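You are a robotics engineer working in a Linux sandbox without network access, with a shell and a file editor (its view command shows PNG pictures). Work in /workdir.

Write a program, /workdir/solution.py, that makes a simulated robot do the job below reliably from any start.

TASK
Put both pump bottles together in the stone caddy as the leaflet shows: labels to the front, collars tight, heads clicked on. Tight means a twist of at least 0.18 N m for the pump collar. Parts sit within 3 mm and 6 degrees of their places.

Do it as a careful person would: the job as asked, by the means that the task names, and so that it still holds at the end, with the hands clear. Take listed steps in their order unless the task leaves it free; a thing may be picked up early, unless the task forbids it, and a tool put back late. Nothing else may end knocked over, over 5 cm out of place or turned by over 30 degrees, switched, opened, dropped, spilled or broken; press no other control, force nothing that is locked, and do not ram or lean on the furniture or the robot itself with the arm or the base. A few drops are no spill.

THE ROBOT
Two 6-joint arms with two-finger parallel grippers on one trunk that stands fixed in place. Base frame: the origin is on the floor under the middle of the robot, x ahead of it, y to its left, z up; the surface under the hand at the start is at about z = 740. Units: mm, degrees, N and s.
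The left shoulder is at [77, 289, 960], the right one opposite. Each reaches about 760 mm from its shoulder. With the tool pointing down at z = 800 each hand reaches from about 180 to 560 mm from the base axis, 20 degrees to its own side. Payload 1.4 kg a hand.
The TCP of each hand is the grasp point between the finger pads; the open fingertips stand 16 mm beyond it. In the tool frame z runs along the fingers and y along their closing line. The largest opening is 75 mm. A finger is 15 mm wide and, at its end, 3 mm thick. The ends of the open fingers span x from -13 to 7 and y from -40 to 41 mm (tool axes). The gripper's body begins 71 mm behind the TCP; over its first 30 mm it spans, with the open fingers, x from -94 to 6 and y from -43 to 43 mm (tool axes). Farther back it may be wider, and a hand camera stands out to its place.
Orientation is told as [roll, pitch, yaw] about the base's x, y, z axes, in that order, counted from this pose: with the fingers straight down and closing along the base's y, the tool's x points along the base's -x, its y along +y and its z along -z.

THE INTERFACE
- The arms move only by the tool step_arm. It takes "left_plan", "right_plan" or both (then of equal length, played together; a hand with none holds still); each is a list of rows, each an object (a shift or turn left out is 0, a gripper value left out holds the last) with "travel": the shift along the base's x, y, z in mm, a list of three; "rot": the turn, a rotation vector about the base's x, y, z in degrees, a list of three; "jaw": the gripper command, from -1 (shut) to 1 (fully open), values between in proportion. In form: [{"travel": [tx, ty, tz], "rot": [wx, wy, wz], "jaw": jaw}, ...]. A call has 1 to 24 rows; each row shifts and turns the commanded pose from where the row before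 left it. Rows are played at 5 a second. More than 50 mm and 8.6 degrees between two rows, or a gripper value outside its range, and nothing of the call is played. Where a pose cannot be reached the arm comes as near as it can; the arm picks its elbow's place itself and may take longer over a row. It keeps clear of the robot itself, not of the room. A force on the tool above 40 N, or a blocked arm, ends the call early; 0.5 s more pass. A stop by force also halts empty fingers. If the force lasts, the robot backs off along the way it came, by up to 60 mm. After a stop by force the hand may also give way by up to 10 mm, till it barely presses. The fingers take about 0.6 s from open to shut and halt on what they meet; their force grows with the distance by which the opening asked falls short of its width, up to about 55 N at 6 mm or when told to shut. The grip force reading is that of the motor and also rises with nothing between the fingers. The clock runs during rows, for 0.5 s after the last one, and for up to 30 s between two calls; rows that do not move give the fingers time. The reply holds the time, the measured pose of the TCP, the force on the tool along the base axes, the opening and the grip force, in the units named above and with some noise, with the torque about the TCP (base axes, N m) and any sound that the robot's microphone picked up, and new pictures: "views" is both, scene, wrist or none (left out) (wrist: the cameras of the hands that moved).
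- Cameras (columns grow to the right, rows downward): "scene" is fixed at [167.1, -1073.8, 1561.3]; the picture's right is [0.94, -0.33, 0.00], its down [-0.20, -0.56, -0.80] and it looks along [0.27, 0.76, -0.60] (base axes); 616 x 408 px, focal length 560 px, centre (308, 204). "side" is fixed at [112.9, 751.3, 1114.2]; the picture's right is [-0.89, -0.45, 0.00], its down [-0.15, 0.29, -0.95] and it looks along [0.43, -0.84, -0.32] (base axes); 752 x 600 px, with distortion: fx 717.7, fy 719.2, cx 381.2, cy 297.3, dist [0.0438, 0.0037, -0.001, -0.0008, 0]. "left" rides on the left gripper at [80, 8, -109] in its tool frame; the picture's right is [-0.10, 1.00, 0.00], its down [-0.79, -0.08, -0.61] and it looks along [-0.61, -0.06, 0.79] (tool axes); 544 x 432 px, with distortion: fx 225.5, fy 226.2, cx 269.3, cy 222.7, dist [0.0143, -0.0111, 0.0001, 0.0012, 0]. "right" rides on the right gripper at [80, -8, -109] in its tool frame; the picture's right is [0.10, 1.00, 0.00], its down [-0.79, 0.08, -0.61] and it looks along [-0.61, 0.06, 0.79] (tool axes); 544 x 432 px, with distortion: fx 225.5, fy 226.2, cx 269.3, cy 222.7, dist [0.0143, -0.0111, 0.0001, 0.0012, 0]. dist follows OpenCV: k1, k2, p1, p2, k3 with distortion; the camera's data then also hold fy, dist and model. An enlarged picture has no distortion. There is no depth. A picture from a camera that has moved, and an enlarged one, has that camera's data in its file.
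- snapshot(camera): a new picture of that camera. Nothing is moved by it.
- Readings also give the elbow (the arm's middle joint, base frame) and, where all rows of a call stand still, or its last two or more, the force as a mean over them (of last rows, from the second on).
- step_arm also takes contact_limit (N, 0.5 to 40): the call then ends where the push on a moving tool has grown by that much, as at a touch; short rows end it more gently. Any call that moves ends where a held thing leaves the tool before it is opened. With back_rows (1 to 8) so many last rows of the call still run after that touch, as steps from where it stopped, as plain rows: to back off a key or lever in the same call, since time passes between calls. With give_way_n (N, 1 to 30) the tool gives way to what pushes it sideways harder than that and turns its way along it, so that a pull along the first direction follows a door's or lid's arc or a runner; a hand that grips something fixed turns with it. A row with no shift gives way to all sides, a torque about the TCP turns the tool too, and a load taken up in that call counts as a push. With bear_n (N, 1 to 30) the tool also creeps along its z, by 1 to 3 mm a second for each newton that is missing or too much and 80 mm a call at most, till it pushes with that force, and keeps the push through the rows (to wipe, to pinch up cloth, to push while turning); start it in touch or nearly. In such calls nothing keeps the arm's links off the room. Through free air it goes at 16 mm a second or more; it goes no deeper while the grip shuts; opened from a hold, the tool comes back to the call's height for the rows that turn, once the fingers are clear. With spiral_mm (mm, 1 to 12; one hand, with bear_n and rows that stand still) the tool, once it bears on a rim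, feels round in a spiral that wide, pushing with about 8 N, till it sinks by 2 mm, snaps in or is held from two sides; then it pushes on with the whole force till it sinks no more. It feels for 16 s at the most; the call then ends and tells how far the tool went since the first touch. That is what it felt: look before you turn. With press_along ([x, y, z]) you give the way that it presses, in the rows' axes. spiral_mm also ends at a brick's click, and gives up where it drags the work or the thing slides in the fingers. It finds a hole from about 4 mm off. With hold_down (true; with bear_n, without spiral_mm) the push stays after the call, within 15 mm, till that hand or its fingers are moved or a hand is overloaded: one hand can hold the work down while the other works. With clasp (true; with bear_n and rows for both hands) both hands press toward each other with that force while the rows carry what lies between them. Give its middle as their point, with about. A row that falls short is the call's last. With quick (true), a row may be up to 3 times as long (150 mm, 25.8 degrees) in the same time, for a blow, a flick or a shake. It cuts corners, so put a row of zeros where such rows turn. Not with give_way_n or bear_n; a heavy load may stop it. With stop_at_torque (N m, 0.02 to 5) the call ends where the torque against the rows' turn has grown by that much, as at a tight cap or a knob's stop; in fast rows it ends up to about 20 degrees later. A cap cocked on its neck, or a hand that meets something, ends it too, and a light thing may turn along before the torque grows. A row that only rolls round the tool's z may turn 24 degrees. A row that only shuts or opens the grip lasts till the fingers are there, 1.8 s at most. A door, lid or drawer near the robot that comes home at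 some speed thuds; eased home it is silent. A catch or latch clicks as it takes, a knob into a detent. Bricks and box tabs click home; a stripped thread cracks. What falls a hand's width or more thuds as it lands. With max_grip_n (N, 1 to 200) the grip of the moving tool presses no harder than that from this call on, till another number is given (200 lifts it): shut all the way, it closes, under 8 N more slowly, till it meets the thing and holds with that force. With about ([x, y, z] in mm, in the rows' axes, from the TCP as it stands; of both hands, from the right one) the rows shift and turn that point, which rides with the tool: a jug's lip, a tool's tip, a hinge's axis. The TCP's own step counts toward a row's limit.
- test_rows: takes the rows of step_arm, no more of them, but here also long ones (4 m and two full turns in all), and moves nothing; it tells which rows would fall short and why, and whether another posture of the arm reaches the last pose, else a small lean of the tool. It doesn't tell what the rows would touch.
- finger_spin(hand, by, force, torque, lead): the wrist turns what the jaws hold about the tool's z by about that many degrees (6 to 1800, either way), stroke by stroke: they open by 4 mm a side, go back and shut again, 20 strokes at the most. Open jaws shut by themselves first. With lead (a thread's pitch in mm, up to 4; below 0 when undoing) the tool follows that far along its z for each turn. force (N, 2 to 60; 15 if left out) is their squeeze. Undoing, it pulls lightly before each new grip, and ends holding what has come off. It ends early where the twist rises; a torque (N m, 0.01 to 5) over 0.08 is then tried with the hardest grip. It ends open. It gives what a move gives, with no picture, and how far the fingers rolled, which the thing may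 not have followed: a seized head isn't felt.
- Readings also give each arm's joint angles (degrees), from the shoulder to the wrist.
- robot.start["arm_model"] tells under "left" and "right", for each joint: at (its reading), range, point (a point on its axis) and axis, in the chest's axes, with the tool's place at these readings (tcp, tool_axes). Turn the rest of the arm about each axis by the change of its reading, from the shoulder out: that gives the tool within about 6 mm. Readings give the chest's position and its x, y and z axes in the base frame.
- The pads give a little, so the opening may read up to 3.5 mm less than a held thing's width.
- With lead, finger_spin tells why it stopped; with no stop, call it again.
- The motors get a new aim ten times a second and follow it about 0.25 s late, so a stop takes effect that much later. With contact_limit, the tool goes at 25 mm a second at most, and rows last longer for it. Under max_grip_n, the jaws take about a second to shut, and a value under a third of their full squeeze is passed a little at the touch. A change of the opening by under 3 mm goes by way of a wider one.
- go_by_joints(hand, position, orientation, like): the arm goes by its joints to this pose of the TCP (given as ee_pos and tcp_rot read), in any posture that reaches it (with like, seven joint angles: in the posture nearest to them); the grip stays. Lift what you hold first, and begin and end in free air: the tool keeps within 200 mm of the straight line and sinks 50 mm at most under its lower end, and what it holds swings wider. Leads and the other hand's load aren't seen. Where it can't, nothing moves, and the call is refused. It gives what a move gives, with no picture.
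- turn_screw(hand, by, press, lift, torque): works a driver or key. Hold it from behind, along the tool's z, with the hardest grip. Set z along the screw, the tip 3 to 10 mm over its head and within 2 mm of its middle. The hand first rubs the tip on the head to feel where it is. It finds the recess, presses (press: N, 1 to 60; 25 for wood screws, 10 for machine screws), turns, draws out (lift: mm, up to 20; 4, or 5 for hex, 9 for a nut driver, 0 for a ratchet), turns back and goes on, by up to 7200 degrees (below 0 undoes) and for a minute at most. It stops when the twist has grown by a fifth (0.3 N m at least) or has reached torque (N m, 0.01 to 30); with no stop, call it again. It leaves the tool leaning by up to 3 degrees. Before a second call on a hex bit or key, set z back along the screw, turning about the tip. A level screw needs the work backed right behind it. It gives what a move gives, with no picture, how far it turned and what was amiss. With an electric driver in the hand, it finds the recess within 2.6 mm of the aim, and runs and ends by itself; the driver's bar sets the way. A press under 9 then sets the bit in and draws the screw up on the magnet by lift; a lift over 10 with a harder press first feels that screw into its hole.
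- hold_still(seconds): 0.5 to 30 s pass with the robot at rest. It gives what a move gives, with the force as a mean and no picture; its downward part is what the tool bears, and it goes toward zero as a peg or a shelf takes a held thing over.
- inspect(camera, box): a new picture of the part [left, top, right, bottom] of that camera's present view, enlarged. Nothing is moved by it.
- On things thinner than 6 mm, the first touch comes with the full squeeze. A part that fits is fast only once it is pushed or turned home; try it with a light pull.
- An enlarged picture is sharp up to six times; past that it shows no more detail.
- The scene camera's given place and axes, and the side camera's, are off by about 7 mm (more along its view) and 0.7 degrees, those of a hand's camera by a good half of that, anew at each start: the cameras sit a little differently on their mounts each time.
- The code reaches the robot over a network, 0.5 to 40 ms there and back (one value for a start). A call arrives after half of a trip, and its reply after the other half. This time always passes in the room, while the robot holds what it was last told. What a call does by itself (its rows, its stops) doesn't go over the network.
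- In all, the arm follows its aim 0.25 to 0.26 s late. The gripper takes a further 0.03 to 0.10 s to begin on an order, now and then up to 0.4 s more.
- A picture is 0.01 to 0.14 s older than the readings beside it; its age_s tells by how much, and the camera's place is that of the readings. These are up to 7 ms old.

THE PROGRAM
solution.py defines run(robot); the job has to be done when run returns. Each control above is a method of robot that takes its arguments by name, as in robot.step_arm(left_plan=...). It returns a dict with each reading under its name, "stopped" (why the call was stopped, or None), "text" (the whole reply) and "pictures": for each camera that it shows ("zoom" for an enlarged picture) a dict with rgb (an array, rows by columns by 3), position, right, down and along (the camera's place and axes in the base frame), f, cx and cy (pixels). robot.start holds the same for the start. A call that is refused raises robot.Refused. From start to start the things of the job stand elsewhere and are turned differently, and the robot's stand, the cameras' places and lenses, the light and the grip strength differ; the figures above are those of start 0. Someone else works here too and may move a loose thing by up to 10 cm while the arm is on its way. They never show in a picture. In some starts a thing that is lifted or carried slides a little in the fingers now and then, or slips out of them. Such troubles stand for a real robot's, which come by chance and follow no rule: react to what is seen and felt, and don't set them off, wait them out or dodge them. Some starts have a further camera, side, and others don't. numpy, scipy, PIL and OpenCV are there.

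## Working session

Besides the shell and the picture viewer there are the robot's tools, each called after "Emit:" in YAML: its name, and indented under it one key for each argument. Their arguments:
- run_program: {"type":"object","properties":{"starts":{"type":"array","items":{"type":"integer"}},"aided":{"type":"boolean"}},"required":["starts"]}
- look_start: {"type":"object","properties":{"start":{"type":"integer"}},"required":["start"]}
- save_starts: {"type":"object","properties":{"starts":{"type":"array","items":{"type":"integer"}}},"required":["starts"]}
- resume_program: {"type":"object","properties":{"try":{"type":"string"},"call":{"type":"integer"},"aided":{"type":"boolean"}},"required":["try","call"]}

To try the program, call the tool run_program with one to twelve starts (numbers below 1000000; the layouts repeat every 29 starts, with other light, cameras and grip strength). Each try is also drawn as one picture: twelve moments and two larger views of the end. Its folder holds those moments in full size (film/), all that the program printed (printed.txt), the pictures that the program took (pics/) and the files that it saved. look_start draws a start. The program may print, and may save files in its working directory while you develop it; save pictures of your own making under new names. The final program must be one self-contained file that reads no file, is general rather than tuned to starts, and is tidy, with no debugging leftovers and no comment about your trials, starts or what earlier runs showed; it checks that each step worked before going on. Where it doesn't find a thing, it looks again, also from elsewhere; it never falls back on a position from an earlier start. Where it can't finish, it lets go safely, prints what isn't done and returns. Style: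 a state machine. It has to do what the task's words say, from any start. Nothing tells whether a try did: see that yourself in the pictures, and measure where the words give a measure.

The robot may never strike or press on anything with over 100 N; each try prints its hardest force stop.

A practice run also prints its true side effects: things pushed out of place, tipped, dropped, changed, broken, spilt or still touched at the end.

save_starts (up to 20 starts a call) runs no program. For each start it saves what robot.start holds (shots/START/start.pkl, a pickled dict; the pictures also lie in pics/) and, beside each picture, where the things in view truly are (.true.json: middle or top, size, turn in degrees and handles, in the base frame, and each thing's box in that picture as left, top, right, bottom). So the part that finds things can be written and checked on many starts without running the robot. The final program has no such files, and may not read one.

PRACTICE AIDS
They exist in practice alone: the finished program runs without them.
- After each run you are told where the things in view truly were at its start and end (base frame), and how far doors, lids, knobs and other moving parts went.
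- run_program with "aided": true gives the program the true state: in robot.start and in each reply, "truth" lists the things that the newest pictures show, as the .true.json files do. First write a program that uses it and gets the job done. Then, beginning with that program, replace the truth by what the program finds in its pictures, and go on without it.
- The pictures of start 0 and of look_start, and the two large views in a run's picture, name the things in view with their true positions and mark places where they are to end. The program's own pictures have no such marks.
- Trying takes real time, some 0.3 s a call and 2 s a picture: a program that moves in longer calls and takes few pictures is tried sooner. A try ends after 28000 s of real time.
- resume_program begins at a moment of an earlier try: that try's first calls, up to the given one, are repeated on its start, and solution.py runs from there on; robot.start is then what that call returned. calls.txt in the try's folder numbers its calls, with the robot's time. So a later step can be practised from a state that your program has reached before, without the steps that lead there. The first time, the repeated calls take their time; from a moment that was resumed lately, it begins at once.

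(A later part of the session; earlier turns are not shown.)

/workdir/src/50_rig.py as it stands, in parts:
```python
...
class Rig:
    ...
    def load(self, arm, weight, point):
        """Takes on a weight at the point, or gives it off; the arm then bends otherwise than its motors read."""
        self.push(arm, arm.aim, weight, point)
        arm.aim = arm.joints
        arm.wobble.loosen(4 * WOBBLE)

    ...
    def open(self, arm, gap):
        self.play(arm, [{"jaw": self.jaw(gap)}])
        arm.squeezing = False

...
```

Emit:
run_program:
  starts: [290004,290009,290019,290020,290021,290022,290023,290026,290001,290010,290015,290018]

```text
start 290004: the program ran to its end; ended at 421 s after 339 calls; force stops 0; side effects: fp dish is still touched; picture: runs/060_start290004/film.png
truly, at the start (base frame, mm): stone caddy middle [581.0, 34.0, 756.0], turned 9.0 degrees; hand wash bottle middle [604.0, 161.0, 794.0], turned -51.0 degrees; pump barrel middle [346.0, -279.0, 753.0], turned -69.0 degrees; pump spring middle [446.0, -7.0, 753.0], turned 123.0 degrees; pump piston middle [569.0, -388.0, 764.0], turned -22.0 degrees; dish soap bottle middle [664.0, 295.0, 794.0], turned -113.0 degrees; pump barrel middle [574.0, -148.0, 752.0], turned -34.0 degrees; pump spring middle [398.0, 11.0, 753.0], turned 81.0 degrees; pump piston middle [414.0, -152.0, 764.0], turned -177.0 degrees; pump collar middle [488.0, 213.0, 755.0], turned 12.0 degrees; pump head middle [546.0, 296.0, 752.0], turned -126.0 degrees; pump collar middle [407.0, 152.0, 755.0], turned -14.0 degrees; pump head middle [425.0, 356.0, 752.0], turned -111.0 degrees; pump stand middle [622.0, -215.0, 778.0], turned -90.0 degrees
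truly, at the end (base frame, mm): stone caddy middle [581.0, 34.0, 756.0], turned 9.0 degrees; hand wash bottle middle [530.0, 26.0, 802.0], turned 9.0 degrees; pump barrel middle [346.0, -279.0, 753.0], turned -69.0 degrees; pump spring middle [446.0, -7.0, 753.0], turned 123.0 degrees; pump piston middle [569.0, -388.0, 764.0], turned -22.0 degrees; dish soap bottle middle [193.0, -8.0, 101.0], turned -35.0 degrees; pump barrel middle [574.0, -148.0, 752.0], turned -34.0 degrees; pump spring middle [398.0, 11.0, 753.0], turned 81.0 degrees; pump piston middle [414.0, -152.0, 764.0], turned -177.0 degrees; pump collar middle [488.0, 213.0, 755.0], turned 12.0 degrees; pump head middle [546.0, 296.0, 752.0], turned -126.0 degrees; pump collar middle [407.0, 152.0, 755.0], turned -14.0 degrees; pump head middle [425.0, 356.0, 752.0], turned -111.0 degrees
Setback in set_down: the green did not stay where it was put.
Not done: the barrel is not in place on the amber side; the spring is not in place on the amber side; the piston is not in place on the amber side; the collar is not in place on the amber side; the head is not in place on the amber side; the bottle is not in place on the green side; the barrel is not in place on the green side; the spring is not in place on the green side; the piston is not in place on the green side; the collar is not in place on the green side; the head is not in place on the green side.

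start 290009: the program ran to its end; ended at 689 s after 551 calls; force stops 0; side effects: none; picture: runs/060_start290009/film.png
truly, at the start (base frame, mm): stone caddy middle [514.0, -137.0, 756.0], turned -94.0 degrees; hand wash bottle middle [650.0, 68.0, 794.0], turned -49.0 degrees; pump barrel middle [505.0, -426.0, 752.0], turned -121.0 degrees; pump spring middle [363.0, -125.0, 753.0], turned 5.0 degrees; pump piston middle [628.0, -188.0, 764.0], turned -141.0 degrees; dish soap bottle middle [555.0, 156.0, 794.0], turned -70.0 degrees; pump barrel middle [369.0, -391.0, 751.0], turned 18.0 degrees; pump spring middle [599.0, -109.0, 753.0], turned -177.0 degrees; pump piston middle [412.0, -158.0, 764.0], turned -42.0 degrees; pump collar middle [401.0, 7.0, 755.0], turned -54.0 degrees; pump head middle [474.0, 189.0, 752.0], turned -157.0 degrees; pump collar middle [440.0, 105.0, 755.0], turned -50.0 degrees; pump head middle [579.0, 287.0, 752.0], turned -84.0 degrees; pump stand middle [622.0, -365.0, 778.0], turned -90.0 degrees
truly, at the end (base frame, mm): stone caddy middle [514.0, -137.0, 756.0], turned -94.0 degrees; hand wash bottle middle [517.0, -86.0, 802.0], turned -94.0 degrees; pump barrel middle [511.0, -189.0, 815.0], turned 175.0 degrees; pump spring middle [517.0, -87.0, 843.0], turned -39.0 degrees; pump piston middle [511.0, -189.0, 880.0], turned 142.0 degrees; dish soap bottle middle [510.0, -189.0, 802.0], turned -94.0 degrees; pump barrel middle [517.0, -86.0, 815.0], turned 35.0 degrees; pump spring middle [510.0, -190.0, 843.0], turned 54.0 degrees; pump piston middle [517.0, -85.0, 880.0], turned -5.0 degrees; pump collar middle [517.0, -86.0, 858.0], turned -32.0 degrees; pump head middle [500.0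, -188.0, 906.0], turned -95.0 degrees; pump collar middle [510.0, -189.0, 858.0], turned -146.0 degrees; pump head middle [506.0, -85.0, 906.0], turned -92.0 degrees
Both pump bottles are put together.

start 290019: the program ran to its end; ended at 794 s after 653 calls; force stops 0; side effects: none; picture: runs/060_start290019/film.png
truly, at the start (base frame, mm): stone caddy middle [427.0, -218.0, 756.0], turned -101.0 degrees; hand wash bottle middle [537.0, -65.0, 794.0], turned 84.0 degrees; pump barrel middle [599.0, -220.0, 752.0], turned 110.0 degrees; pump spring middle [541.0, -508.0, 753.0], turned 127.0 degrees; pump piston middle [321.0, -433.0, 764.0], turned -21.0 degrees; dish soap bottle middle [460.0, 78.0, 794.0], turned 148.0 degrees; pump barrel middle [411.0, -490.0, 752.0], turned 161.0 degrees; pump spring middle [509.0, -436.0, 753.0], turned 50.0 degrees; pump piston middle [555.0, -582.0, 764.0], turned -175.0 degrees; pump collar middle [380.0, -41.0, 755.0], turned 60.0 degrees; pump head middle [440.0, 169.0, 752.0], turned -102.0 degrees; pump collar middle [353.0, 112.0, 755.0], turned 142.0 degrees; pump head middle [330.0, 254.0, 752.0], turned -89.0 degrees
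truly, at the end (base frame, mm): stone caddy middle [427.0, -218.0, 756.0], turned -101.0 degrees; hand wash bottle middle [437.0, -167.0, 802.0], turned -101.0 degrees; pump barrel middle [418.0, -269.0, 815.0], turned -5.0 degrees; pump piston middle [437.0, -167.0, 880.0], turned -87.0 degrees; dish soap bottle middle [418.0, -269.0, 802.0], turned -102.0 degrees; pump barrel middle [437.0, -167.0, 815.0], turned 38.0 degrees; pump piston middle [418.0, -269.0, 880.0], turned 140.0 degrees; pump collar middle [437.0, -167.0, 858.0], turned -20.0 degrees; pump head middle [426.0, -165.0, 906.0], turned -101.0 degrees; pump collar middle [418.0, -269.0, 858.0], turned 34.0 degrees; pump head middle [407.0, -267.0, 906.0], turned -101.0 degrees; pump stand middle [572.0, -365.0, 778.0], turned -90.0 degrees
Setback in carry: the left hand was held back.
Setback in carry: the left hand was held back.
Setback in approach: the spring is not where it was.
Both pump bottles are put together.

start 290020: the program ran to its end; ended at 780 s after 652 calls; force stops 0; side effects: none; picture: runs/060_start290020/film.png
truly, at the start (base frame, mm): stone caddy middle [417.0, -187.0, 756.0], turned -1.0 degrees; hand wash bottle middle [676.0, 36.0, 794.0], turned -84.0 degrees; pump barrel middle [493.0, 34.0, 752.0], turned 35.0 degrees; pump spring middle [531.0, -104.0, 753.0], turned 158.0 degrees; pump piston middle [645.0, -285.0, 764.0], turned 91.0 degrees; dish soap bottle middle [595.0, 112.0, 794.0], turned -93.0 degrees; pump barrel middle [615.0, -163.0, 752.0], turned 62.0 degrees; pump spring middle [395.0, -6.0, 753.0], turned -121.0 degrees; pump piston middle [314.0, -272.0, 764.0], turned -79.0 degrees; pump collar middle [338.0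, 31.0, 755.0], turned -72.0 degrees; pump head middle [506.0, 137.0, 752.0], turned -20.0 degrees; pump collar middle [338.0, 101.0, 755.0], turned -76.0 degrees; pump head middle [443.0, 278.0, 752.0], turned -124.0 degrees; pump stand middle [572.0, -365.0, 778.0], turned -90.0 degrees
truly, at the end (base frame, mm): stone caddy middle [417.0, -187.0, 756.0], turned -1.0 degrees; hand wash bottle middle [365.0, -186.0, 802.0], turned -3.0 degrees; pump barrel middle [469.0, -188.0, 815.0], turned 41.0 degrees; pump spring middle [365.0, -186.0, 843.0], turned 134.0 degrees; pump piston middle [364.0, -186.0, 880.0], turned 85.0 degrees; dish soap bottle middle [469.0, -188.0, 802.0], turned -1.0 degrees; pump barrel middle [364.0, -186.0, 815.0], turned 5.0 degrees; pump spring middle [469.0, -189.0, 843.0], turned -154.0 degrees; pump piston middle [469.0, -188.0, 880.0], turned -43.0 degrees; pump collar middle [365.0, -186.0, 858.0], turned -93.0 degrees; pump head middle [469.0, -198.0, 906.0], turned -2.0 degrees; pump collar middle [469.0, -188.0, 858.0], turned -146.0 degrees; pump head middle [364.0, -196.0, 906.0], turned -1.0 degrees; pump stand middle [572.0, -365.0, 778.0], turned -90.0 degrees
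Setback in insert: the piston is not seen where it should be.
Both pump bottles are put together.

start 290021: the program ran to its end; ended at 489 s after 592 calls; force stops 0; side effects: none; picture: runs/060_start290021/film.png
truly, at the start (base frame, mm): stone caddy middle [440.0, -98.0, 756.0], turned -13.0 degrees; hand wash bottle middle [483.0, 143.0, 794.0], turned -23.0 degrees; pump barrel middle [667.0, -86.0, 752.0], turned -140.0 degrees; pump spring middle [384.0, -246.0, 753.0], turned -135.0 degrees; pump piston middle [443.0, -248.0, 764.0], turned -131.0 degrees; dish soap bottle middle [589.0, 122.0, 794.0], turned -133.0 degrees; pump barrel middle [408.0, -379.0, 752.0], turned -167.0 degrees; pump spring middle [338.0, -256.0, 753.0], turned -129.0 degrees; pump piston middle [686.0, -215.0, 764.0], turned -64.0 degrees; pump collar middle [321.0, 45.0, 755.0], turned -75.0 degrees; pump head middle [475.0, 220.0, 752.0], turned -73.0 degrees; pump collar middle [360.0, 167.0, 755.0], turned -92.0 degrees; pump head middle [357.0, 297.0, 752.0], turned -94.0 degrees; pump stand middle [572.0, -315.0, 778.0], turned -90.0 degrees
truly, at the end (base frame, mm): stone caddy middle [440.0, -98.0, 756.0], turned -13.0 degrees; hand wash bottle middle [483.0, 143.0, 794.0], turned -23.0 degrees; pump barrel middle [458.0, -441.0, 751.0], turned -50.0 degrees; pump spring middle [384.0, -246.0, 753.0], turned -135.0 degrees; pump piston middle [443.0, -248.0, 764.0], turned -131.0 degrees; dish soap bottle middle [396.0, 128.0, 765.0], turned -179.0 degrees; pump barrel middle [381.0, -340.0, 751.0], turned 45.0 degrees; pump spring middle [338.0, -256.0, 753.0], turned -129.0 degrees; pump piston middle [356.0, -441.0, 764.0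], turned -66.0 degrees; pump collar middle [321.0, 45.0, 755.0], turned -75.0 degrees; pump head middle [475.0, 220.0, 752.0], turned -73.0 degrees; pump collar middle [352.0, 177.0, 755.0], turned -91.0 degrees; pump head middle [357.0, 297.0, 752.0], turned -94.0 degrees; pump stand middle [572.0, -315.0, 778.0], turned -90.0 degrees
Setback in set_down: the green has slipped from the fingers.
Setback in grasp: the fingers did not close on the green.
Setback in grasp: the fingers did not close on the green.
Setback in grasp: the fingers did not close on the green.
Setback in grasp: the fingers did not close on the green.
Setback in grasp: the fingers did not close on the green.
Setback in approach: the green is not where it was.
Setback in grasp: the fingers did not close on the green.
Setback in grasp: the fingers did not close on the green.
Setback in grasp: the fingers did not close on the green.
Setback in grasp: the fingers did not close on the green.
Setback in grasp: the fingers did not close on the green.
Setback in grasp: the fingers did not close on the green.
Setback in grasp: the fingers did not close on the green.
Setback in grasp: the fingers did not close on the green.
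Setback in grasp: the fingers did not close on the green.
Not done: the bottle is not in place on the amber side; the barrel is not in place on the amber side; the spring is not in place on the amber side; the piston is not in place on the amber side; the collar is not in place on the amber side; the head is not in place on the amber side; the bottle is not in place on the green side; the barrel is not in place on the green side; the spring is not in place on the green side; the piston is not in place on the green side; the collar is not in place on the green side; the head is not in place on the green side.

start 290022: the program ran to its end; ended at 695 s after 559 calls; force stops 0; side effects: none; picture: runs/060_start290022/film.png
truly, at the start (base frame, mm): stone caddy middle [440.0, -28.0, 756.0], turned -74.0 degrees; hand wash bottle middle [471.0, 157.0, 794.0], turned -108.0 degrees; pump barrel middle [403.0, -241.0, 752.0], turned 7.0 degrees; pump spring middle [412.0, -351.0, 753.0], turned -4.0 degrees; pump piston middle [377.0, -458.0, 764.0], turned 43.0 degrees; dish soap bottle middle [498.0, 265.0, 794.0], turned -109.0 degrees; pump barrel middle [293.0, -46.0, 752.0], turned 36.0 degrees; pump spring middle [342.0, -385.0, 753.0], turned 158.0 degrees; pump piston middle [448.0, -225.0, 764.0], turned 168.0 degrees; pump collar middle [370.0, 165.0, 755.0], turned -102.0 degrees; pump head middle [298.0, 257.0, 752.0], turned -100.0 degrees; pump collar middle [306.0, 196.0, 755.0], turned 87.0 degrees; pump head middle [414.0, 284.0, 752.0], turned 24.0 degrees; pump stand middle [522.0, -265.0, 778.0], turned -90.0 degrees
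truly, at the end (base frame, mm): stone caddy middle [440.0, -28.0, 756.0], turned -74.0 degrees; hand wash bottle middle [425.0, 22.0, 802.0], turned -76.0 degrees; pump barrel middle [454.0, -78.0, 815.0], turned 51.0 degrees; pump spring middle [425.0, 22.0, 843.0], turned 16.0 degrees; pump piston middle [454.0, -78.0, 880.0], turned 37.0 degrees; dish soap bottle middle [454.0, -78.0, 802.0], turned -76.0 degrees; pump barrel middle [425.0, 22.0, 815.0], turned 64.0 degrees; pump spring middle [453.0, -78.0, 843.0], turned -51.0 degrees; pump piston middle [426.0, 22.0, 880.0], turned -175.0 degrees; pump collar middle [454.0, -78.0, 858.0], turned 168.0 degrees; pump head middle [415.0, 19.0, 906.0], turned -75.0 degrees; pump collar middle [425.0, 22.0, 858.0], turned 86.0 degrees; pump head middle [444.0, -81.0, 906.0], turned -75.0 degrees; pump stand middle [522.0, -265.0, 778.0], turned -90.0 degrees
Both pump bottles are put together.

start 290023: the program ran to its end; ended at 753 s after 600 calls; force stops 0; side effects: none; picture: runs/060_start290023/film.png
truly, at the start (base frame, mm): stone caddy middle [542.0, 5.0, 756.0], turned -81.0 degrees; hand wash bottle middle [631.0, 173.0, 794.0], turned -62.0 degrees; pump barrel middle [355.0, -136.0, 753.0], turned -99.0 degrees; pump spring middle [405.0, 119.0, 753.0], turned -109.0 degrees; pump piston middle [474.0, -417.0, 764.0], turned -36.0 degrees; dish soap bottle middle [734.0, 226.0, 794.0], turned -65.0 degrees; pump barrel middle [409.0, -24.0, 752.0], turned -60.0 degrees; pump spring middle [436.0, 73.0, 753.0], turned -49.0 degrees; pump piston middle [476.0, -238.0, 764.0], turned -27.0 degrees; pump collar middle [516.0, 199.0, 755.0], turned -47.0 degrees;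 pump head middle [585.0, 305.0, 752.0], turned -70.0 degrees; pump collar middle [412.0, 216.0, 755.0], turned -72.0 degrees; pump head middle [451.0, 395.0, 752.0], turned 89.0 degrees; pump stand middle [622.0, -215.0, 778.0], turned -90.0 degrees
truly, at the end (base frame, mm): stone caddy middle [542.0, 5.0, 756.0], turned -81.0 degrees; hand wash bottle middle [535.0, 56.0, 802.0], turned -83.0 degrees; pump barrel middle [535.0, 56.0, 815.0], turned 129.0 degrees; pump spring middle [535.0, 57.0, 843.0], turned -133.0 degrees; pump piston middle [535.0, 56.0, 880.0], turned -49.0 degrees; dish soap bottle middle [550.0, -47.0, 802.0], turned -81.0 degrees; pump barrel middle [550.0, -47.0, 815.0], turned 27.0 degrees; pump piston middle [550.0, -47.0, 880.0], turned -64.0 degrees; pump collar middle [535.0, 56.0, 858.0], turned -160.0 degrees; pump head middle [540.0, -49.0, 906.0], turned -82.0 degrees; pump collar middle [550.0, -47.0, 858.0], turned -139.0 degrees; pump head middle [524.0, 54.0, 906.0], turned -82.0 degrees
Setback in approach: the spring is not where it was.
Both pump bottles are put together.

start 290026: the program ran to its end; ended at 690 s after 570 calls; force stops 0; side effects: none; picture: runs/060_start290026/film.png
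truly, at the start (base frame, mm): stone caddy middle [462.0, 8.0, 756.0], turned -80.0 degrees; hand wash bottle middle [608.0, 123.0, 794.0], turned -111.0 degrees; pump barrel middle [389.0, -190.0, 752.0], turned -138.0 degrees; pump spring middle [462.0, -244.0, 753.0], turned 149.0 degrees; pump piston middle [507.0, -158.0, 764.0], turned -43.0 degrees; dish soap bottle middle [527.0, 345.0, 794.0], turned -124.0 degrees; pump barrel middle [576.0, -73.0, 752.0], turned 178.0 degrees; pump spring middle [654.0, -293.0, 753.0], turned -133.0 degrees; pump piston middle [518.0, -366.0, 764.0], turned -75.0 degrees; pump collar middle [336.0, 132.0, 755.0], turned -121.0 degrees; pump head middle [372.0, 344.0, 752.0], turned -90.0 degrees; pump collar middle [383.0, 226.0, 755.0], turned -116.0 degrees; pump head middle [496.0, 435.0, 752.0], turned -63.0 degrees; pump stand middle [572.0, -215.0, 778.0], turned -90.0 degrees
truly, at the end (base frame, mm): stone caddy middle [462.0, 8.0, 756.0], turned -80.0 degrees; hand wash bottle middle [453.0, 59.0, 802.0], turned -81.0 degrees; pump barrel middle [472.0, -44.0, 815.0], turned 58.0 degrees; pump spring middle [472.0, -45.0, 843.0], turned -174.0 degrees; pump piston middle [453.0, 59.0, 880.0], turned -12.0 degrees; dish soap bottle middle [471.0, -44.0, 802.0], turned -81.0 degrees; pump barrel middle [453.0, 59.0, 815.0], turned -1.0 degrees; pump spring middle [454.0, 60.0, 843.0], turned -63.0 degrees; pump piston middle [472.0, -44.0, 880.0], turned -135.0 degrees; pump collar middle [471.0, -44.0, 858.0], turned -110.0 degrees; pump head middle [443.0, 57.0, 906.0], turned -81.0 degrees; pump collar middle [453.0, 59.0, 858.0], turned -171.0 degrees; pump head middle [461.0, -46.0, 906.0], turned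 -79.0 degrees; pump stand middle [572.0, -215.0, 778.0], turned -90.0 degrees
Both pump bottles are put together.

start 290001: the program ran to its end; ended at 837 s after 683 calls; force stops 0; side effects: none; picture: runs/060_start290001/film.png
truly, at the start (base frame, mm): stone caddy middle [570.0, -203.0, 756.0], turned -25.0 degrees; hand wash bottle middle [532.0, 21.0, 794.0], turned -113.0 degrees; pump barrel middle [714.0, -546.0, 752.0], turned 27.0 degrees; pump spring middle [499.0, -538.0, 753.0], turned 172.0 degrees; pump piston middle [401.0, -444.0, 764.0], turned -16.0 degrees; dish soap bottle middle [558.0, 150.0, 794.0], turned -90.0 degrees; pump barrel middle [394.0, -223.0, 752.0], turned -24.0 degrees; pump spring middle [397.0, -572.0, 753.0], turned -63.0 degrees; pump piston middle [567.0, -642.0, 764.0], turned 4.0 degrees; pump collar middle [416.0, -25.0, 755.0], turned -73.0 degrees; pump head middle [453.0, 141.0, 752.0], turned -102.0 degrees; pump collar middle [454.0, 72.0, 755.0], turned -74.0 degrees; pump head middle [562.0, 219.0, 752.0], turned -74.0 degrees
truly, at the end (base frame, mm): stone caddy middle [570.0, -203.0, 756.0], turned -25.0 degrees; hand wash bottle middle [523.0, -181.0, 802.0], turned -26.0 degrees; pump barrel middle [523.0, -181.0, 815.0], turned 113.0 degrees; pump spring middle [618.0, -225.0, 843.0], turned -87.0 degrees; pump piston middle [617.0, -224.0, 880.0], turned 38.0 degrees; dish soap bottle middle [617.0, -224.0, 802.0], turned -25.0 degrees; pump barrel middle [617.0, -225.0, 815.0], turned 54.0 degrees; pump spring middle [524.0, -180.0, 843.0], turned 30.0 degrees; pump piston middle [523.0, -180.0, 880.0], turned -9.0 degrees; pump collar middle [523.0, -181.0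, 858.0], turned -116.0 degrees; pump head middle [519.0, -190.0, 906.0], turned -25.0 degrees; pump collar middle [617.0, -224.0, 858.0], turned -77.0 degrees; pump head middle [613.0, -234.0, 906.0], turned -24.0 degrees
Both pump bottles are put together.

start 290010: the program ran to its end; ended at 851 s after 729 calls; force stops 0; side effects: none; picture: runs/060_start290010/film.png
truly, at the start (base frame, mm): stone caddy middle [575.0, 15.0, 756.0], turned -134.0 degrees; hand wash bottle middle [565.0, 234.0, 794.0], turned -48.0 degrees; pump barrel middle [455.0, -316.0, 752.0], turned 52.0 degrees; pump spring middle [704.0, -122.0, 753.0], turned -64.0 degrees; pump piston middle [401.0, -193.0, 764.0], turned -54.0 degrees; dish soap bottle middle [676.0, 285.0, 794.0], turned 69.0 degrees; pump barrel middle [472.0, -191.0, 752.0], turned 24.0 degrees; pump spring middle [357.0, -348.0, 753.0], turned -28.0 degrees; pump piston middle [414.0, -90.0, 764.0], turned 71.0 degrees; pump collar middle [406.0, 48.0, 755.0], turned 27.0 degrees; pump head middle [453.0, 324.0, 752.0], turned -7.0 degrees; pump collar middle [424.0, 156.0, 755.0], turned -61.0 degrees; pump head middle [588.0, 327.0, 752.0], turned 133.0 degrees
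truly, at the end (base frame, mm): stone caddy middle [575.0, 15.0, 756.0], turned -134.0 degrees; hand wash bottle middle [611.0, 52.0, 802.0], turned -134.0 degrees; pump barrel middle [539.0, -24.0, 815.0], turned 65.0 degrees; pump spring middle [611.0, 51.0, 843.0], turned -63.0 degrees; pump piston middle [539.0, -24.0, 880.0], turned -76.0 degrees; dish soap bottle middle [539.0, -24.0, 802.0], turned -134.0 degrees; pump barrel middle [611.0, 52.0, 815.0], turned 80.0 degrees; pump spring middle [538.0, -25.0, 843.0], turned -82.0 degrees; pump piston middle [611.0, 52.0, 880.0], turned 37.0 degrees; pump collar middle [611.0, 52.0, 858.0], turned -1.0 degrees; pump head middle [603.0, 59.0, 906.0], turned -135.0 degrees; pump collar middle [539.0, -24.0, 858.0], turned -77.0 degrees; pump head middle [532.0, -16.0, 906.0], turned -134.0 degrees
Both pump bottles are put together.

start 290015: the program ran to its end; ended at 797 s after 669 calls; force stops 0; side effects: none; picture: runs/060_start290015/film.png
truly, at the start (base frame, mm): stone caddy middle [574.0, -157.0, 756.0], turned -80.0 degrees; hand wash bottle middle [789.0, -66.0, 794.0], turned -81.0 degrees; pump barrel middle [770.0, -445.0, 752.0], turned 43.0 degrees; pump spring middle [411.0, -112.0, 753.0], turned -101.0 degrees; pump piston middle [764.0, -292.0, 764.0], turned 1.0 degrees; dish soap bottle middle [590.0, 62.0, 794.0], turned -86.0 degrees; pump barrel middle [481.0, -380.0, 752.0], turned 129.0 degrees; pump spring middle [461.0, -301.0, 753.0], turned -154.0 degrees; pump piston middle [450.0, -534.0, 764.0], turned -153.0 degrees; pump collar middle [455.0, -35.0, 755.0], turned -15.0 degrees; pump head middle [498.0, 114.0, 752.0], turned -106.0 degrees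; pump collar middle [498.0, 38.0, 755.0], turned -66.0 degrees; pump head middle [506.0, 203.0, 752.0], turned -105.0 degrees
truly, at the end (base frame, mm): stone caddy middle [574.0, -157.0, 756.0], turned -80.0 degrees; hand wash bottle middle [565.0, -106.0, 802.0], turned -80.0 degrees; pump barrel middle [583.0, -209.0, 815.0], turned 36.0 degrees; pump spring middle [566.0, -105.0, 843.0], turned -9.0 degrees; pump piston middle [566.0, -106.0, 880.0], turned -25.0 degrees; dish soap bottle middle [583.0, -208.0, 802.0], turned -80.0 degrees; pump barrel middle [565.0, -106.0, 815.0], turned 154.0 degrees; pump spring middle [583.0, -208.0, 843.0], turned -116.0 degrees; pump piston middle [583.0, -208.0, 880.0], turned -111.0 degrees; pump collar middle [583.0, -208.0, 858.0], turned -16.0 degrees; pump head middle [572.0, -210.0, 905.0], turned -79.0 degrees; pump collar middle [565.0, -106.0, 858.0], turned -56.0 degrees; pump head middle [555.0, -108.0, 906.0], turned -80.0 degrees
Setback in carry: the right arm was stopped: stopped in row 1 (right hand): the held thing left the tool; the commanded pose is now the measured one.
Both pump bottles are put together.

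start 290018: the program ran to its end; ended at 857 s after 714 calls; force stops 0; side effects: none; picture: runs/060_start290018/film.png
truly, at the start (base frame, mm): stone caddy middle [600.0, -12.0, 756.0], turned -94.0 degrees; hand wash bottle middle [760.0, 59.0, 794.0], turned -57.0 degrees; pump barrel middle [544.0, -216.0, 752.0], turned 69.0 degrees; pump spring middle [471.0, -97.0, 753.0], turned 173.0 degrees; pump piston middle [710.0, -97.0, 764.0], turned -151.0 degrees; dish soap bottle middle [663.0, 255.0, 794.0], turned -114.0 degrees; pump barrel middle [554.0, -405.0, 752.0], turned 179.0 degrees; pump spring middle [757.0, -319.0, 753.0], turned 158.0 degrees; pump piston middle [416.0, -138.0, 764.0], turned -106.0 degrees; pump collar middle [436.0, -25.0, 755.0], turned -12.0 degrees; pump head middle [555.0, 262.0, 752.0], turned -110.0 degrees; pump collar middle [494.0, 179.0, 755.0], turned 24.0 degrees; pump head middle [445.0, 314.0, 752.0], turned -59.0 degrees; pump stand middle [672.0, -265.0, 778.0], turned -90.0 degrees
truly, at the end (base frame, mm): stone caddy middle [600.0, -12.0, 756.0], turned -94.0 degrees; hand wash bottle middle [603.0, 39.0, 802.0], turned -94.0 degrees; pump barrel middle [597.0, -64.0, 815.0], turned 95.0 degrees; pump spring middle [603.0, 40.0, 843.0], turned 156.0 degrees; pump piston middle [597.0, -64.0, 880.0], turned 155.0 degrees; dish soap bottle middle [596.0, -64.0, 802.0], turned -94.0 degrees; pump barrel middle [603.0, 39.0, 815.0], turned 135.0 degrees; pump spring middle [598.0, -65.0, 843.0], turned -47.0 degrees; pump piston middle [603.0, 39.0, 880.0], turned -47.0 degrees; pump collar middle [603.0, 39.0, 858.0], turned -66.0 degrees; pump head middle [586.0, -64.0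, 905.0], turned -93.0 degrees; pump collar middle [596.0, -64.0, 858.0], turned -29.0 degrees; pump head middle [593.0, 40.0, 906.0], turned -95.0 degrees
Setback in approach: the spring is not where it was.
Both pump bottles are put together.
```

View /workdir/runs/060_start290004/film.png

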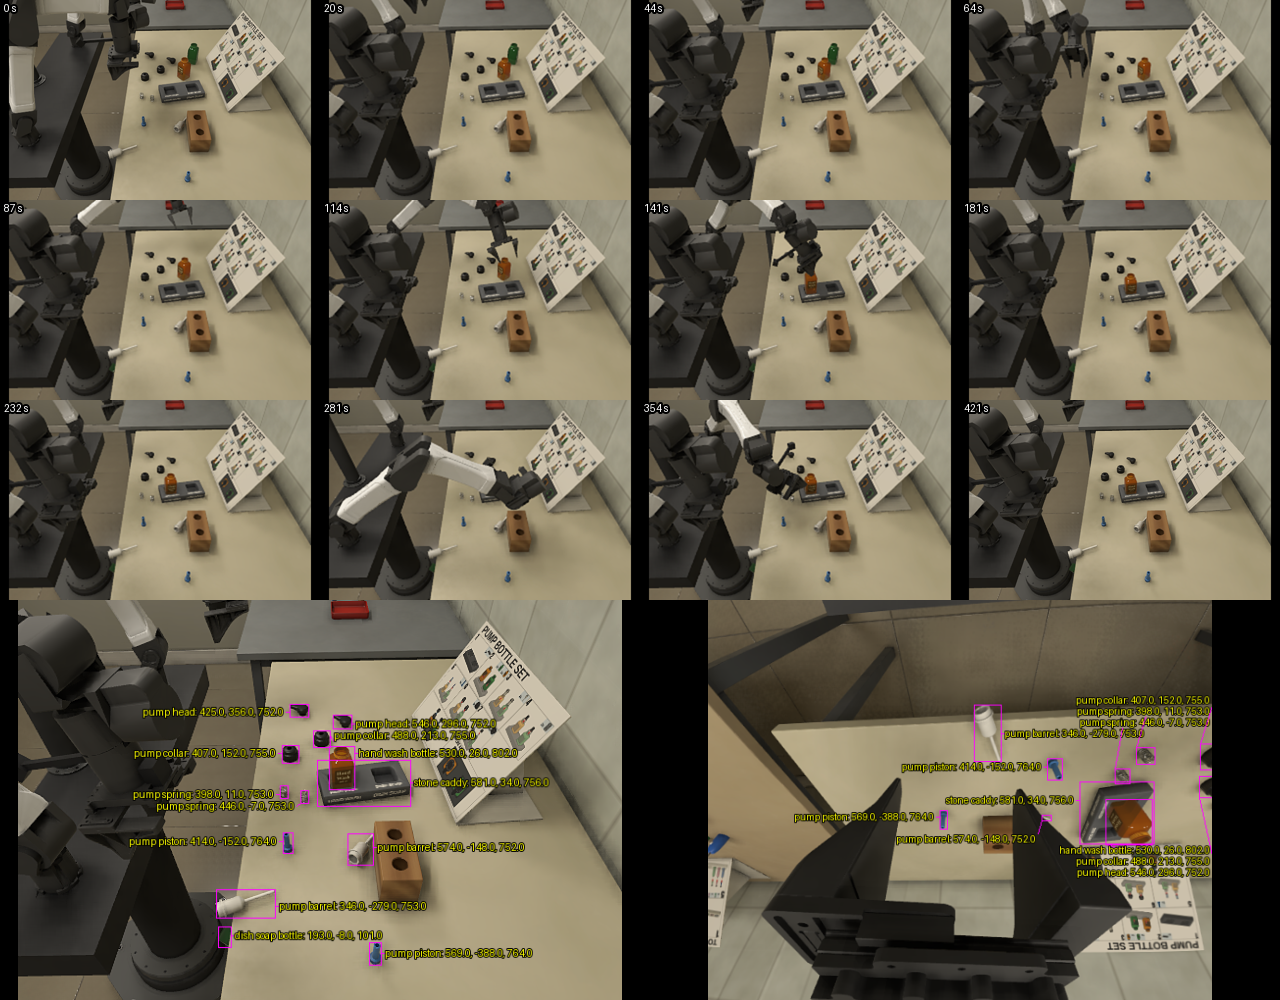

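```bash
cd /workdir; ls runs/060_start290004 runs/060_start290004/pics | tr '\n' ' ' | sed 's/[0-9]*_[a-z]*\.json//g' | cut -c1-2500; echo; sed -n '100,170p' runs/060_start290004/calls.txt | tr '\n' ';'; cat tmp/snaps.py
```

```text
runs/060_start290004: calls.txt film film.png pics printed.txt solution.py  runs/060_start290004/pics:  000_left.png  000_right.png  000_scene.png  000_side.png  003_scene.png  004_side.png  005_zoom.png  006_zoom.png  007_zoom.png  009_zoom.png  010_zoom.png  011_zoom.png  012_zoom.png  013_zoom.png  014_zoom.png  015_zoom.png  016_zoom.png  017_zoom.png  018_zoom.png  019_zoom.png  020_zoom.png  021_zoom.png  022_zoom.png  023_zoom.png  025_zoom.png  026_zoom.png  027_zoom.png  028_zoom.png  029_zoom.png  030_zoom.png  031_zoom.png  032_zoom.png  033_zoom.png  034_zoom.png  035_zoom.png  036_zoom.png  037_zoom.png  038_zoom.png  039_zoom.png  041_left.png  042_zoom.png  043_zoom.png  045_zoom.png  046_zoom.png  047_zoom.png  048_zoom.png  049_zoom.png  050_zoom.png  051_zoom.png  052_zoom.png  053_zoom.png  054_zoom.png  055_zoom.png  058_left.png  059_zoom.png  060_zoom.png  061_zoom.png  062_zoom.png  066_right.png  067_zoom.png  068_zoom.png  069_zoom.png  071_right.png  072_zoom.png  074_zoom.png  075_zoom.png  076_zoom.png  080_zoom.png  084_zoom.png  089_zoom.png  092_zoom.png  094_zoom.png  098_zoom.png  099_zoom.png  104_zoom.png  105_zoom.png  106_side.png  107_zoom.png  108_scene.png  109_zoom.png  110_zoom.png  111_zoom.png  112_zoom.png  113_left.png  114_zoom.png  115_zoom.png  118_left.png  119_zoom.png  120_zoom.png  121_zoom.png  125_right.png  126_zoom.png  127_zoom.png  128_zoom.png  132_left.png  136_zoom.png  137_zoom.png  138_zoom.png  141_right.png  142_zoom.png  143_zoom.png  147_left.png  148_zoom.png  149_zoom.png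  150_zoom.png  151_zoom.png  153_left.png  154_zoom.png  156_left.png  157_zoom.png  160_zoom.png  161_zoom.png  162_zoom.png  164_left.png  165_zoom.png  168_zoom.png  171_zoom.png  176_zoom.png  178_zoom.png  180_zoom.png  187_zoom.png  188_zoom.png  189_zoom.png  200_zoom.png  201_zoom.png  202_zoom.png  203_zoom.png  204_zoom.png  205_zoom.png  207_left.png  208_zoom.png  211_left.png  212_zoom.png  215_left.png  216_zoom.png  220_zoom.png  221_zoom.png  222_zoom.png  226_left.png  227_zoom.png  230_right.png  231_zoom.png  232_zoom.png  233_zoom.png  236_right.png  237_zoom.png  238_zoom.png  239_zoom.png  243_left.png  244_zoom.png  247_zoom.png  248_zoom.png  249_zoom.png  253_right.png  254_zoom.png  255_zoom.png  257_right.png  258_zoom.png  262_left.png  263_zoom.png  266_right.png  267_zoom.png  271_zoom.png  272_zoom.png  273_zoom.png  275_left.png  278_left.png  279_zoom.png  281_left.png  282_zoom.png  284

100 67.8 s inspect;101 68.1 s inspect;102 68.3 s inspect;103 68.6 s snapshot;104 68.7 s inspect;105 69.0 s inspect;106 74.3 s step_arm;107 74.4 s snapshot;108 74.5 s inspect;109 74.8 s inspect;110 75.3 s inspect;111 78.2 s step_arm;112 80.5 s step_arm;113 80.5 s snapshot;114 80.6 s inspect;115 80.9 s inspect;116 81.3 s inspect;117 84.0 s step_arm;118 87.2 s step_arm;119 87.2 s snapshot;120 90.2 s step_arm;121 93.8 s step_arm;122 93.8 s inspect;123 93.9 s inspect;124 93.9 s inspect;125 100.3 s step_arm;126 100.4 s snapshot;127 100.5 s inspect;128 100.8 s inspect;129 103.9 s step_arm;130 108.1 s step_arm;131 108.1 s snapshot;132 108.2 s inspect;133 108.5 s inspect;134 108.8 s inspect;135 109.1 s inspect;136 111.2 s step_arm;137 111.2 s snapshot;138 111.3 s inspect;139 113.6 s step_arm;140 113.6 s snapshot;141 113.8 s inspect;142 115.6 s step_arm;143 115.6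 s inspect;144 115.7 s inspect;145 115.7 s inspect;146 119.6 s step_arm;147 119.7 s snapshot;148 119.8 s inspect;149 122.6 s step_arm;150 122.6 s inspect;151 123.6 s step_arm;152 124.7 s step_arm;153 124.8 s inspect;154 125.5 s step_arm;155 126.5 s step_arm;156 127.8 s step_arm;157 127.9 s inspect;158 131.0 s step_arm;159 131.0 s inspect;160 131.8 s step_arm;161 131.8 s inspect;162 132.7 s step_arm;163 133.4 s step_arm;164 134.2 s step_arm;165 134.9 s step_arm;166 135.6 s step_arm;167 135.7 s inspect;168 135.8 s inspect;169 135.9 s inspect;170 136.7 s step_arm;from dev.ld import *
import sys
run=sys.argv[1];lo,hi=int(sys.argv[2]),int(sys.argv[3])
snaps=[int(l.split()[0]) for l in open(f'runs/{run}/calls.txt') if 'snapshot' in l]
ims=[]
for n in [n for n in snaps if lo<=n<=hi][:12]:
    im=cv2.resize(cv2.imread(picfile(run,n)+'.png'),(400,310));cv2.putText(im,str(n),(3,20),0,.7,(0,255,255),2);ims.append(im)
while len(ims)%4: ims.append(0*ims[0])
cv2.imwrite('tmp/a.png',np.vstack([np.hstack(ims[k:k+4]) for k in range(0,len(ims),4)]))
```

```bash
cd /workdir && cat > tmp/mp.py <<'EOF'
import sys,glob,cv2,json,numpy as np
run=sys.argv[1];lo,hi=int(sys.argv[2]),int(sys.argv[3])
ims=[]
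for f in sorted(glob.glob(f'runs/{run}/pics/*.png')):
    n=int(f.split('/')[-1].split('_')[0])
    if lo<=n<=hi:
        im=cv2.resize(cv2.imread(f),(400,310));cv2.putText(im,f.split('/')[-1],(3,20),0,.7,(0,255,255),2);ims.append(im)
        try:
            j=json.load(open(f[:-3]+'json'));print(f.split('/')[-1],np.round(j['position']),np.round(j['along'],2))
        except Exception as e: pass
ims=ims[:12]
while len(ims)%4: ims.append(0*ims[0])
cv2.imwrite('tmp/a.png',np.vstack([np.hstack(ims[k:k+4]) for k in range(0,len(ims),4)]))
EOF
python -m tmp.mp 060_start290004 80 113
```

```text
080_zoom.png [590. 418. 857.] [ 0.51 -0.81  0.28]
084_zoom.png [582. 422. 828.] [ 0.52 -0.81  0.28]
089_zoom.png [581. 419. 861.] [ 0.52 -0.81  0.28]
092_zoom.png [293. 130. 867.] [ 0.03 -0.96  0.29]
094_zoom.png [296. 131. 832.] [-0.01 -0.96  0.28]
098_zoom.png [298. 130. 863.] [-0.03 -0.96  0.29]
099_zoom.png [298. 130. 863.] [-0.03 -0.96  0.29]
104_zoom.png [ 478. -725. 1433.] [-0.    0.73 -0.68]
105_zoom.png [   12. -1121.  1145.] [ 0.39  0.89 -0.22]
106_side.png [   12. -1121.  1145.] [ 0.39  0.89 -0.22]
107_zoom.png [   12. -1121.  1145.] [ 0.39  0.89 -0.22]
108_scene.png [ 478. -725. 1433.] [-0.    0.73 -0.68]
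109_zoom.png [ 478. -725. 1433.] [-0.    0.73 -0.68]
110_zoom.png [ 478. -725. 1433.] [-0.    0.73 -0.68]
111_zoom.png [ 478. -725. 1433.] [-0.    0.73 -0.68]
112_zoom.png [ 478. -725. 1433.] [-0.    0.73 -0.68]
113_left.png [296. 132. 902.] [-0.03 -0.95  0.3 ]
```

View /workdir/tmp/a.png

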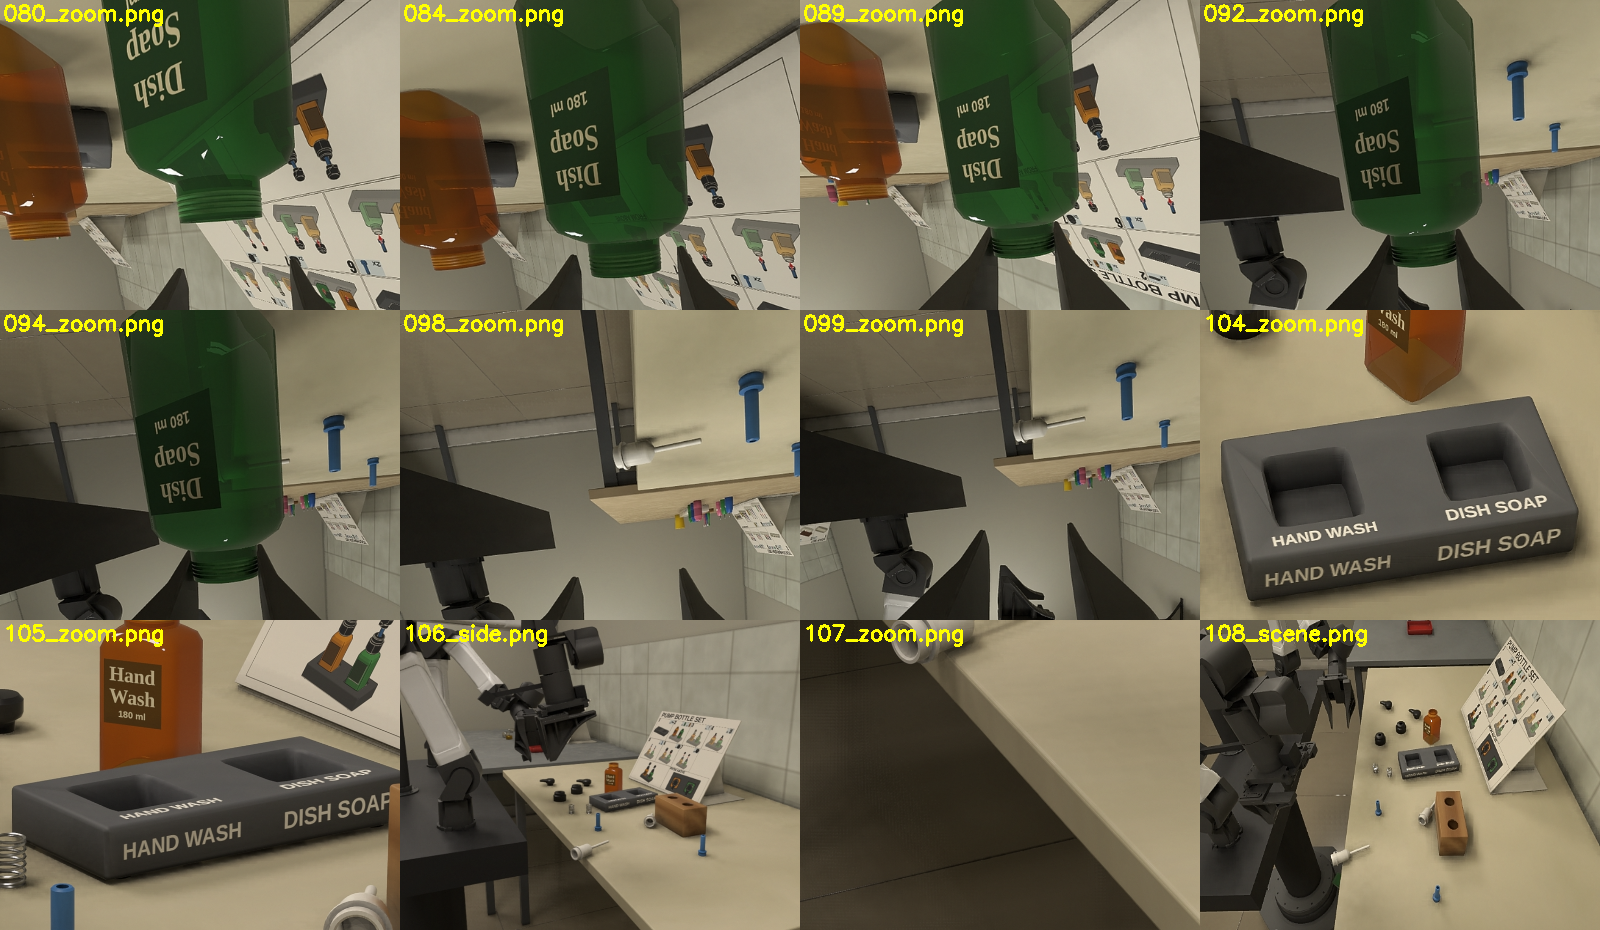

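```bash
cd /workdir && dev/B; python -m tmp.mp 060_start290004 3 78 | wc -l; python - <<'EOF'
import glob,cv2,numpy as np
ims=[]
for f in sorted(glob.glob('/workdir/runs/060_start290004/pics/*.png')):
    n=int(f.split('/')[-1].split('_')[0])
    if 3<=n<=78:
        im=cv2.resize(cv2.imread(f),(200,155));cv2.putText(im,f.split('/')[-1][:-4],(3,14),0,.5,(0,255,255),1);ims.append(im)
while len(ims)%9: ims.append(0*ims[0])
cv2.imwrite('/workdir/tmp/a.png',np.vstack([np.hstack(ims[k:k+9]) for k in range(0,len(ims),9)]))
EOF
```

```text
2885 lines
63
```

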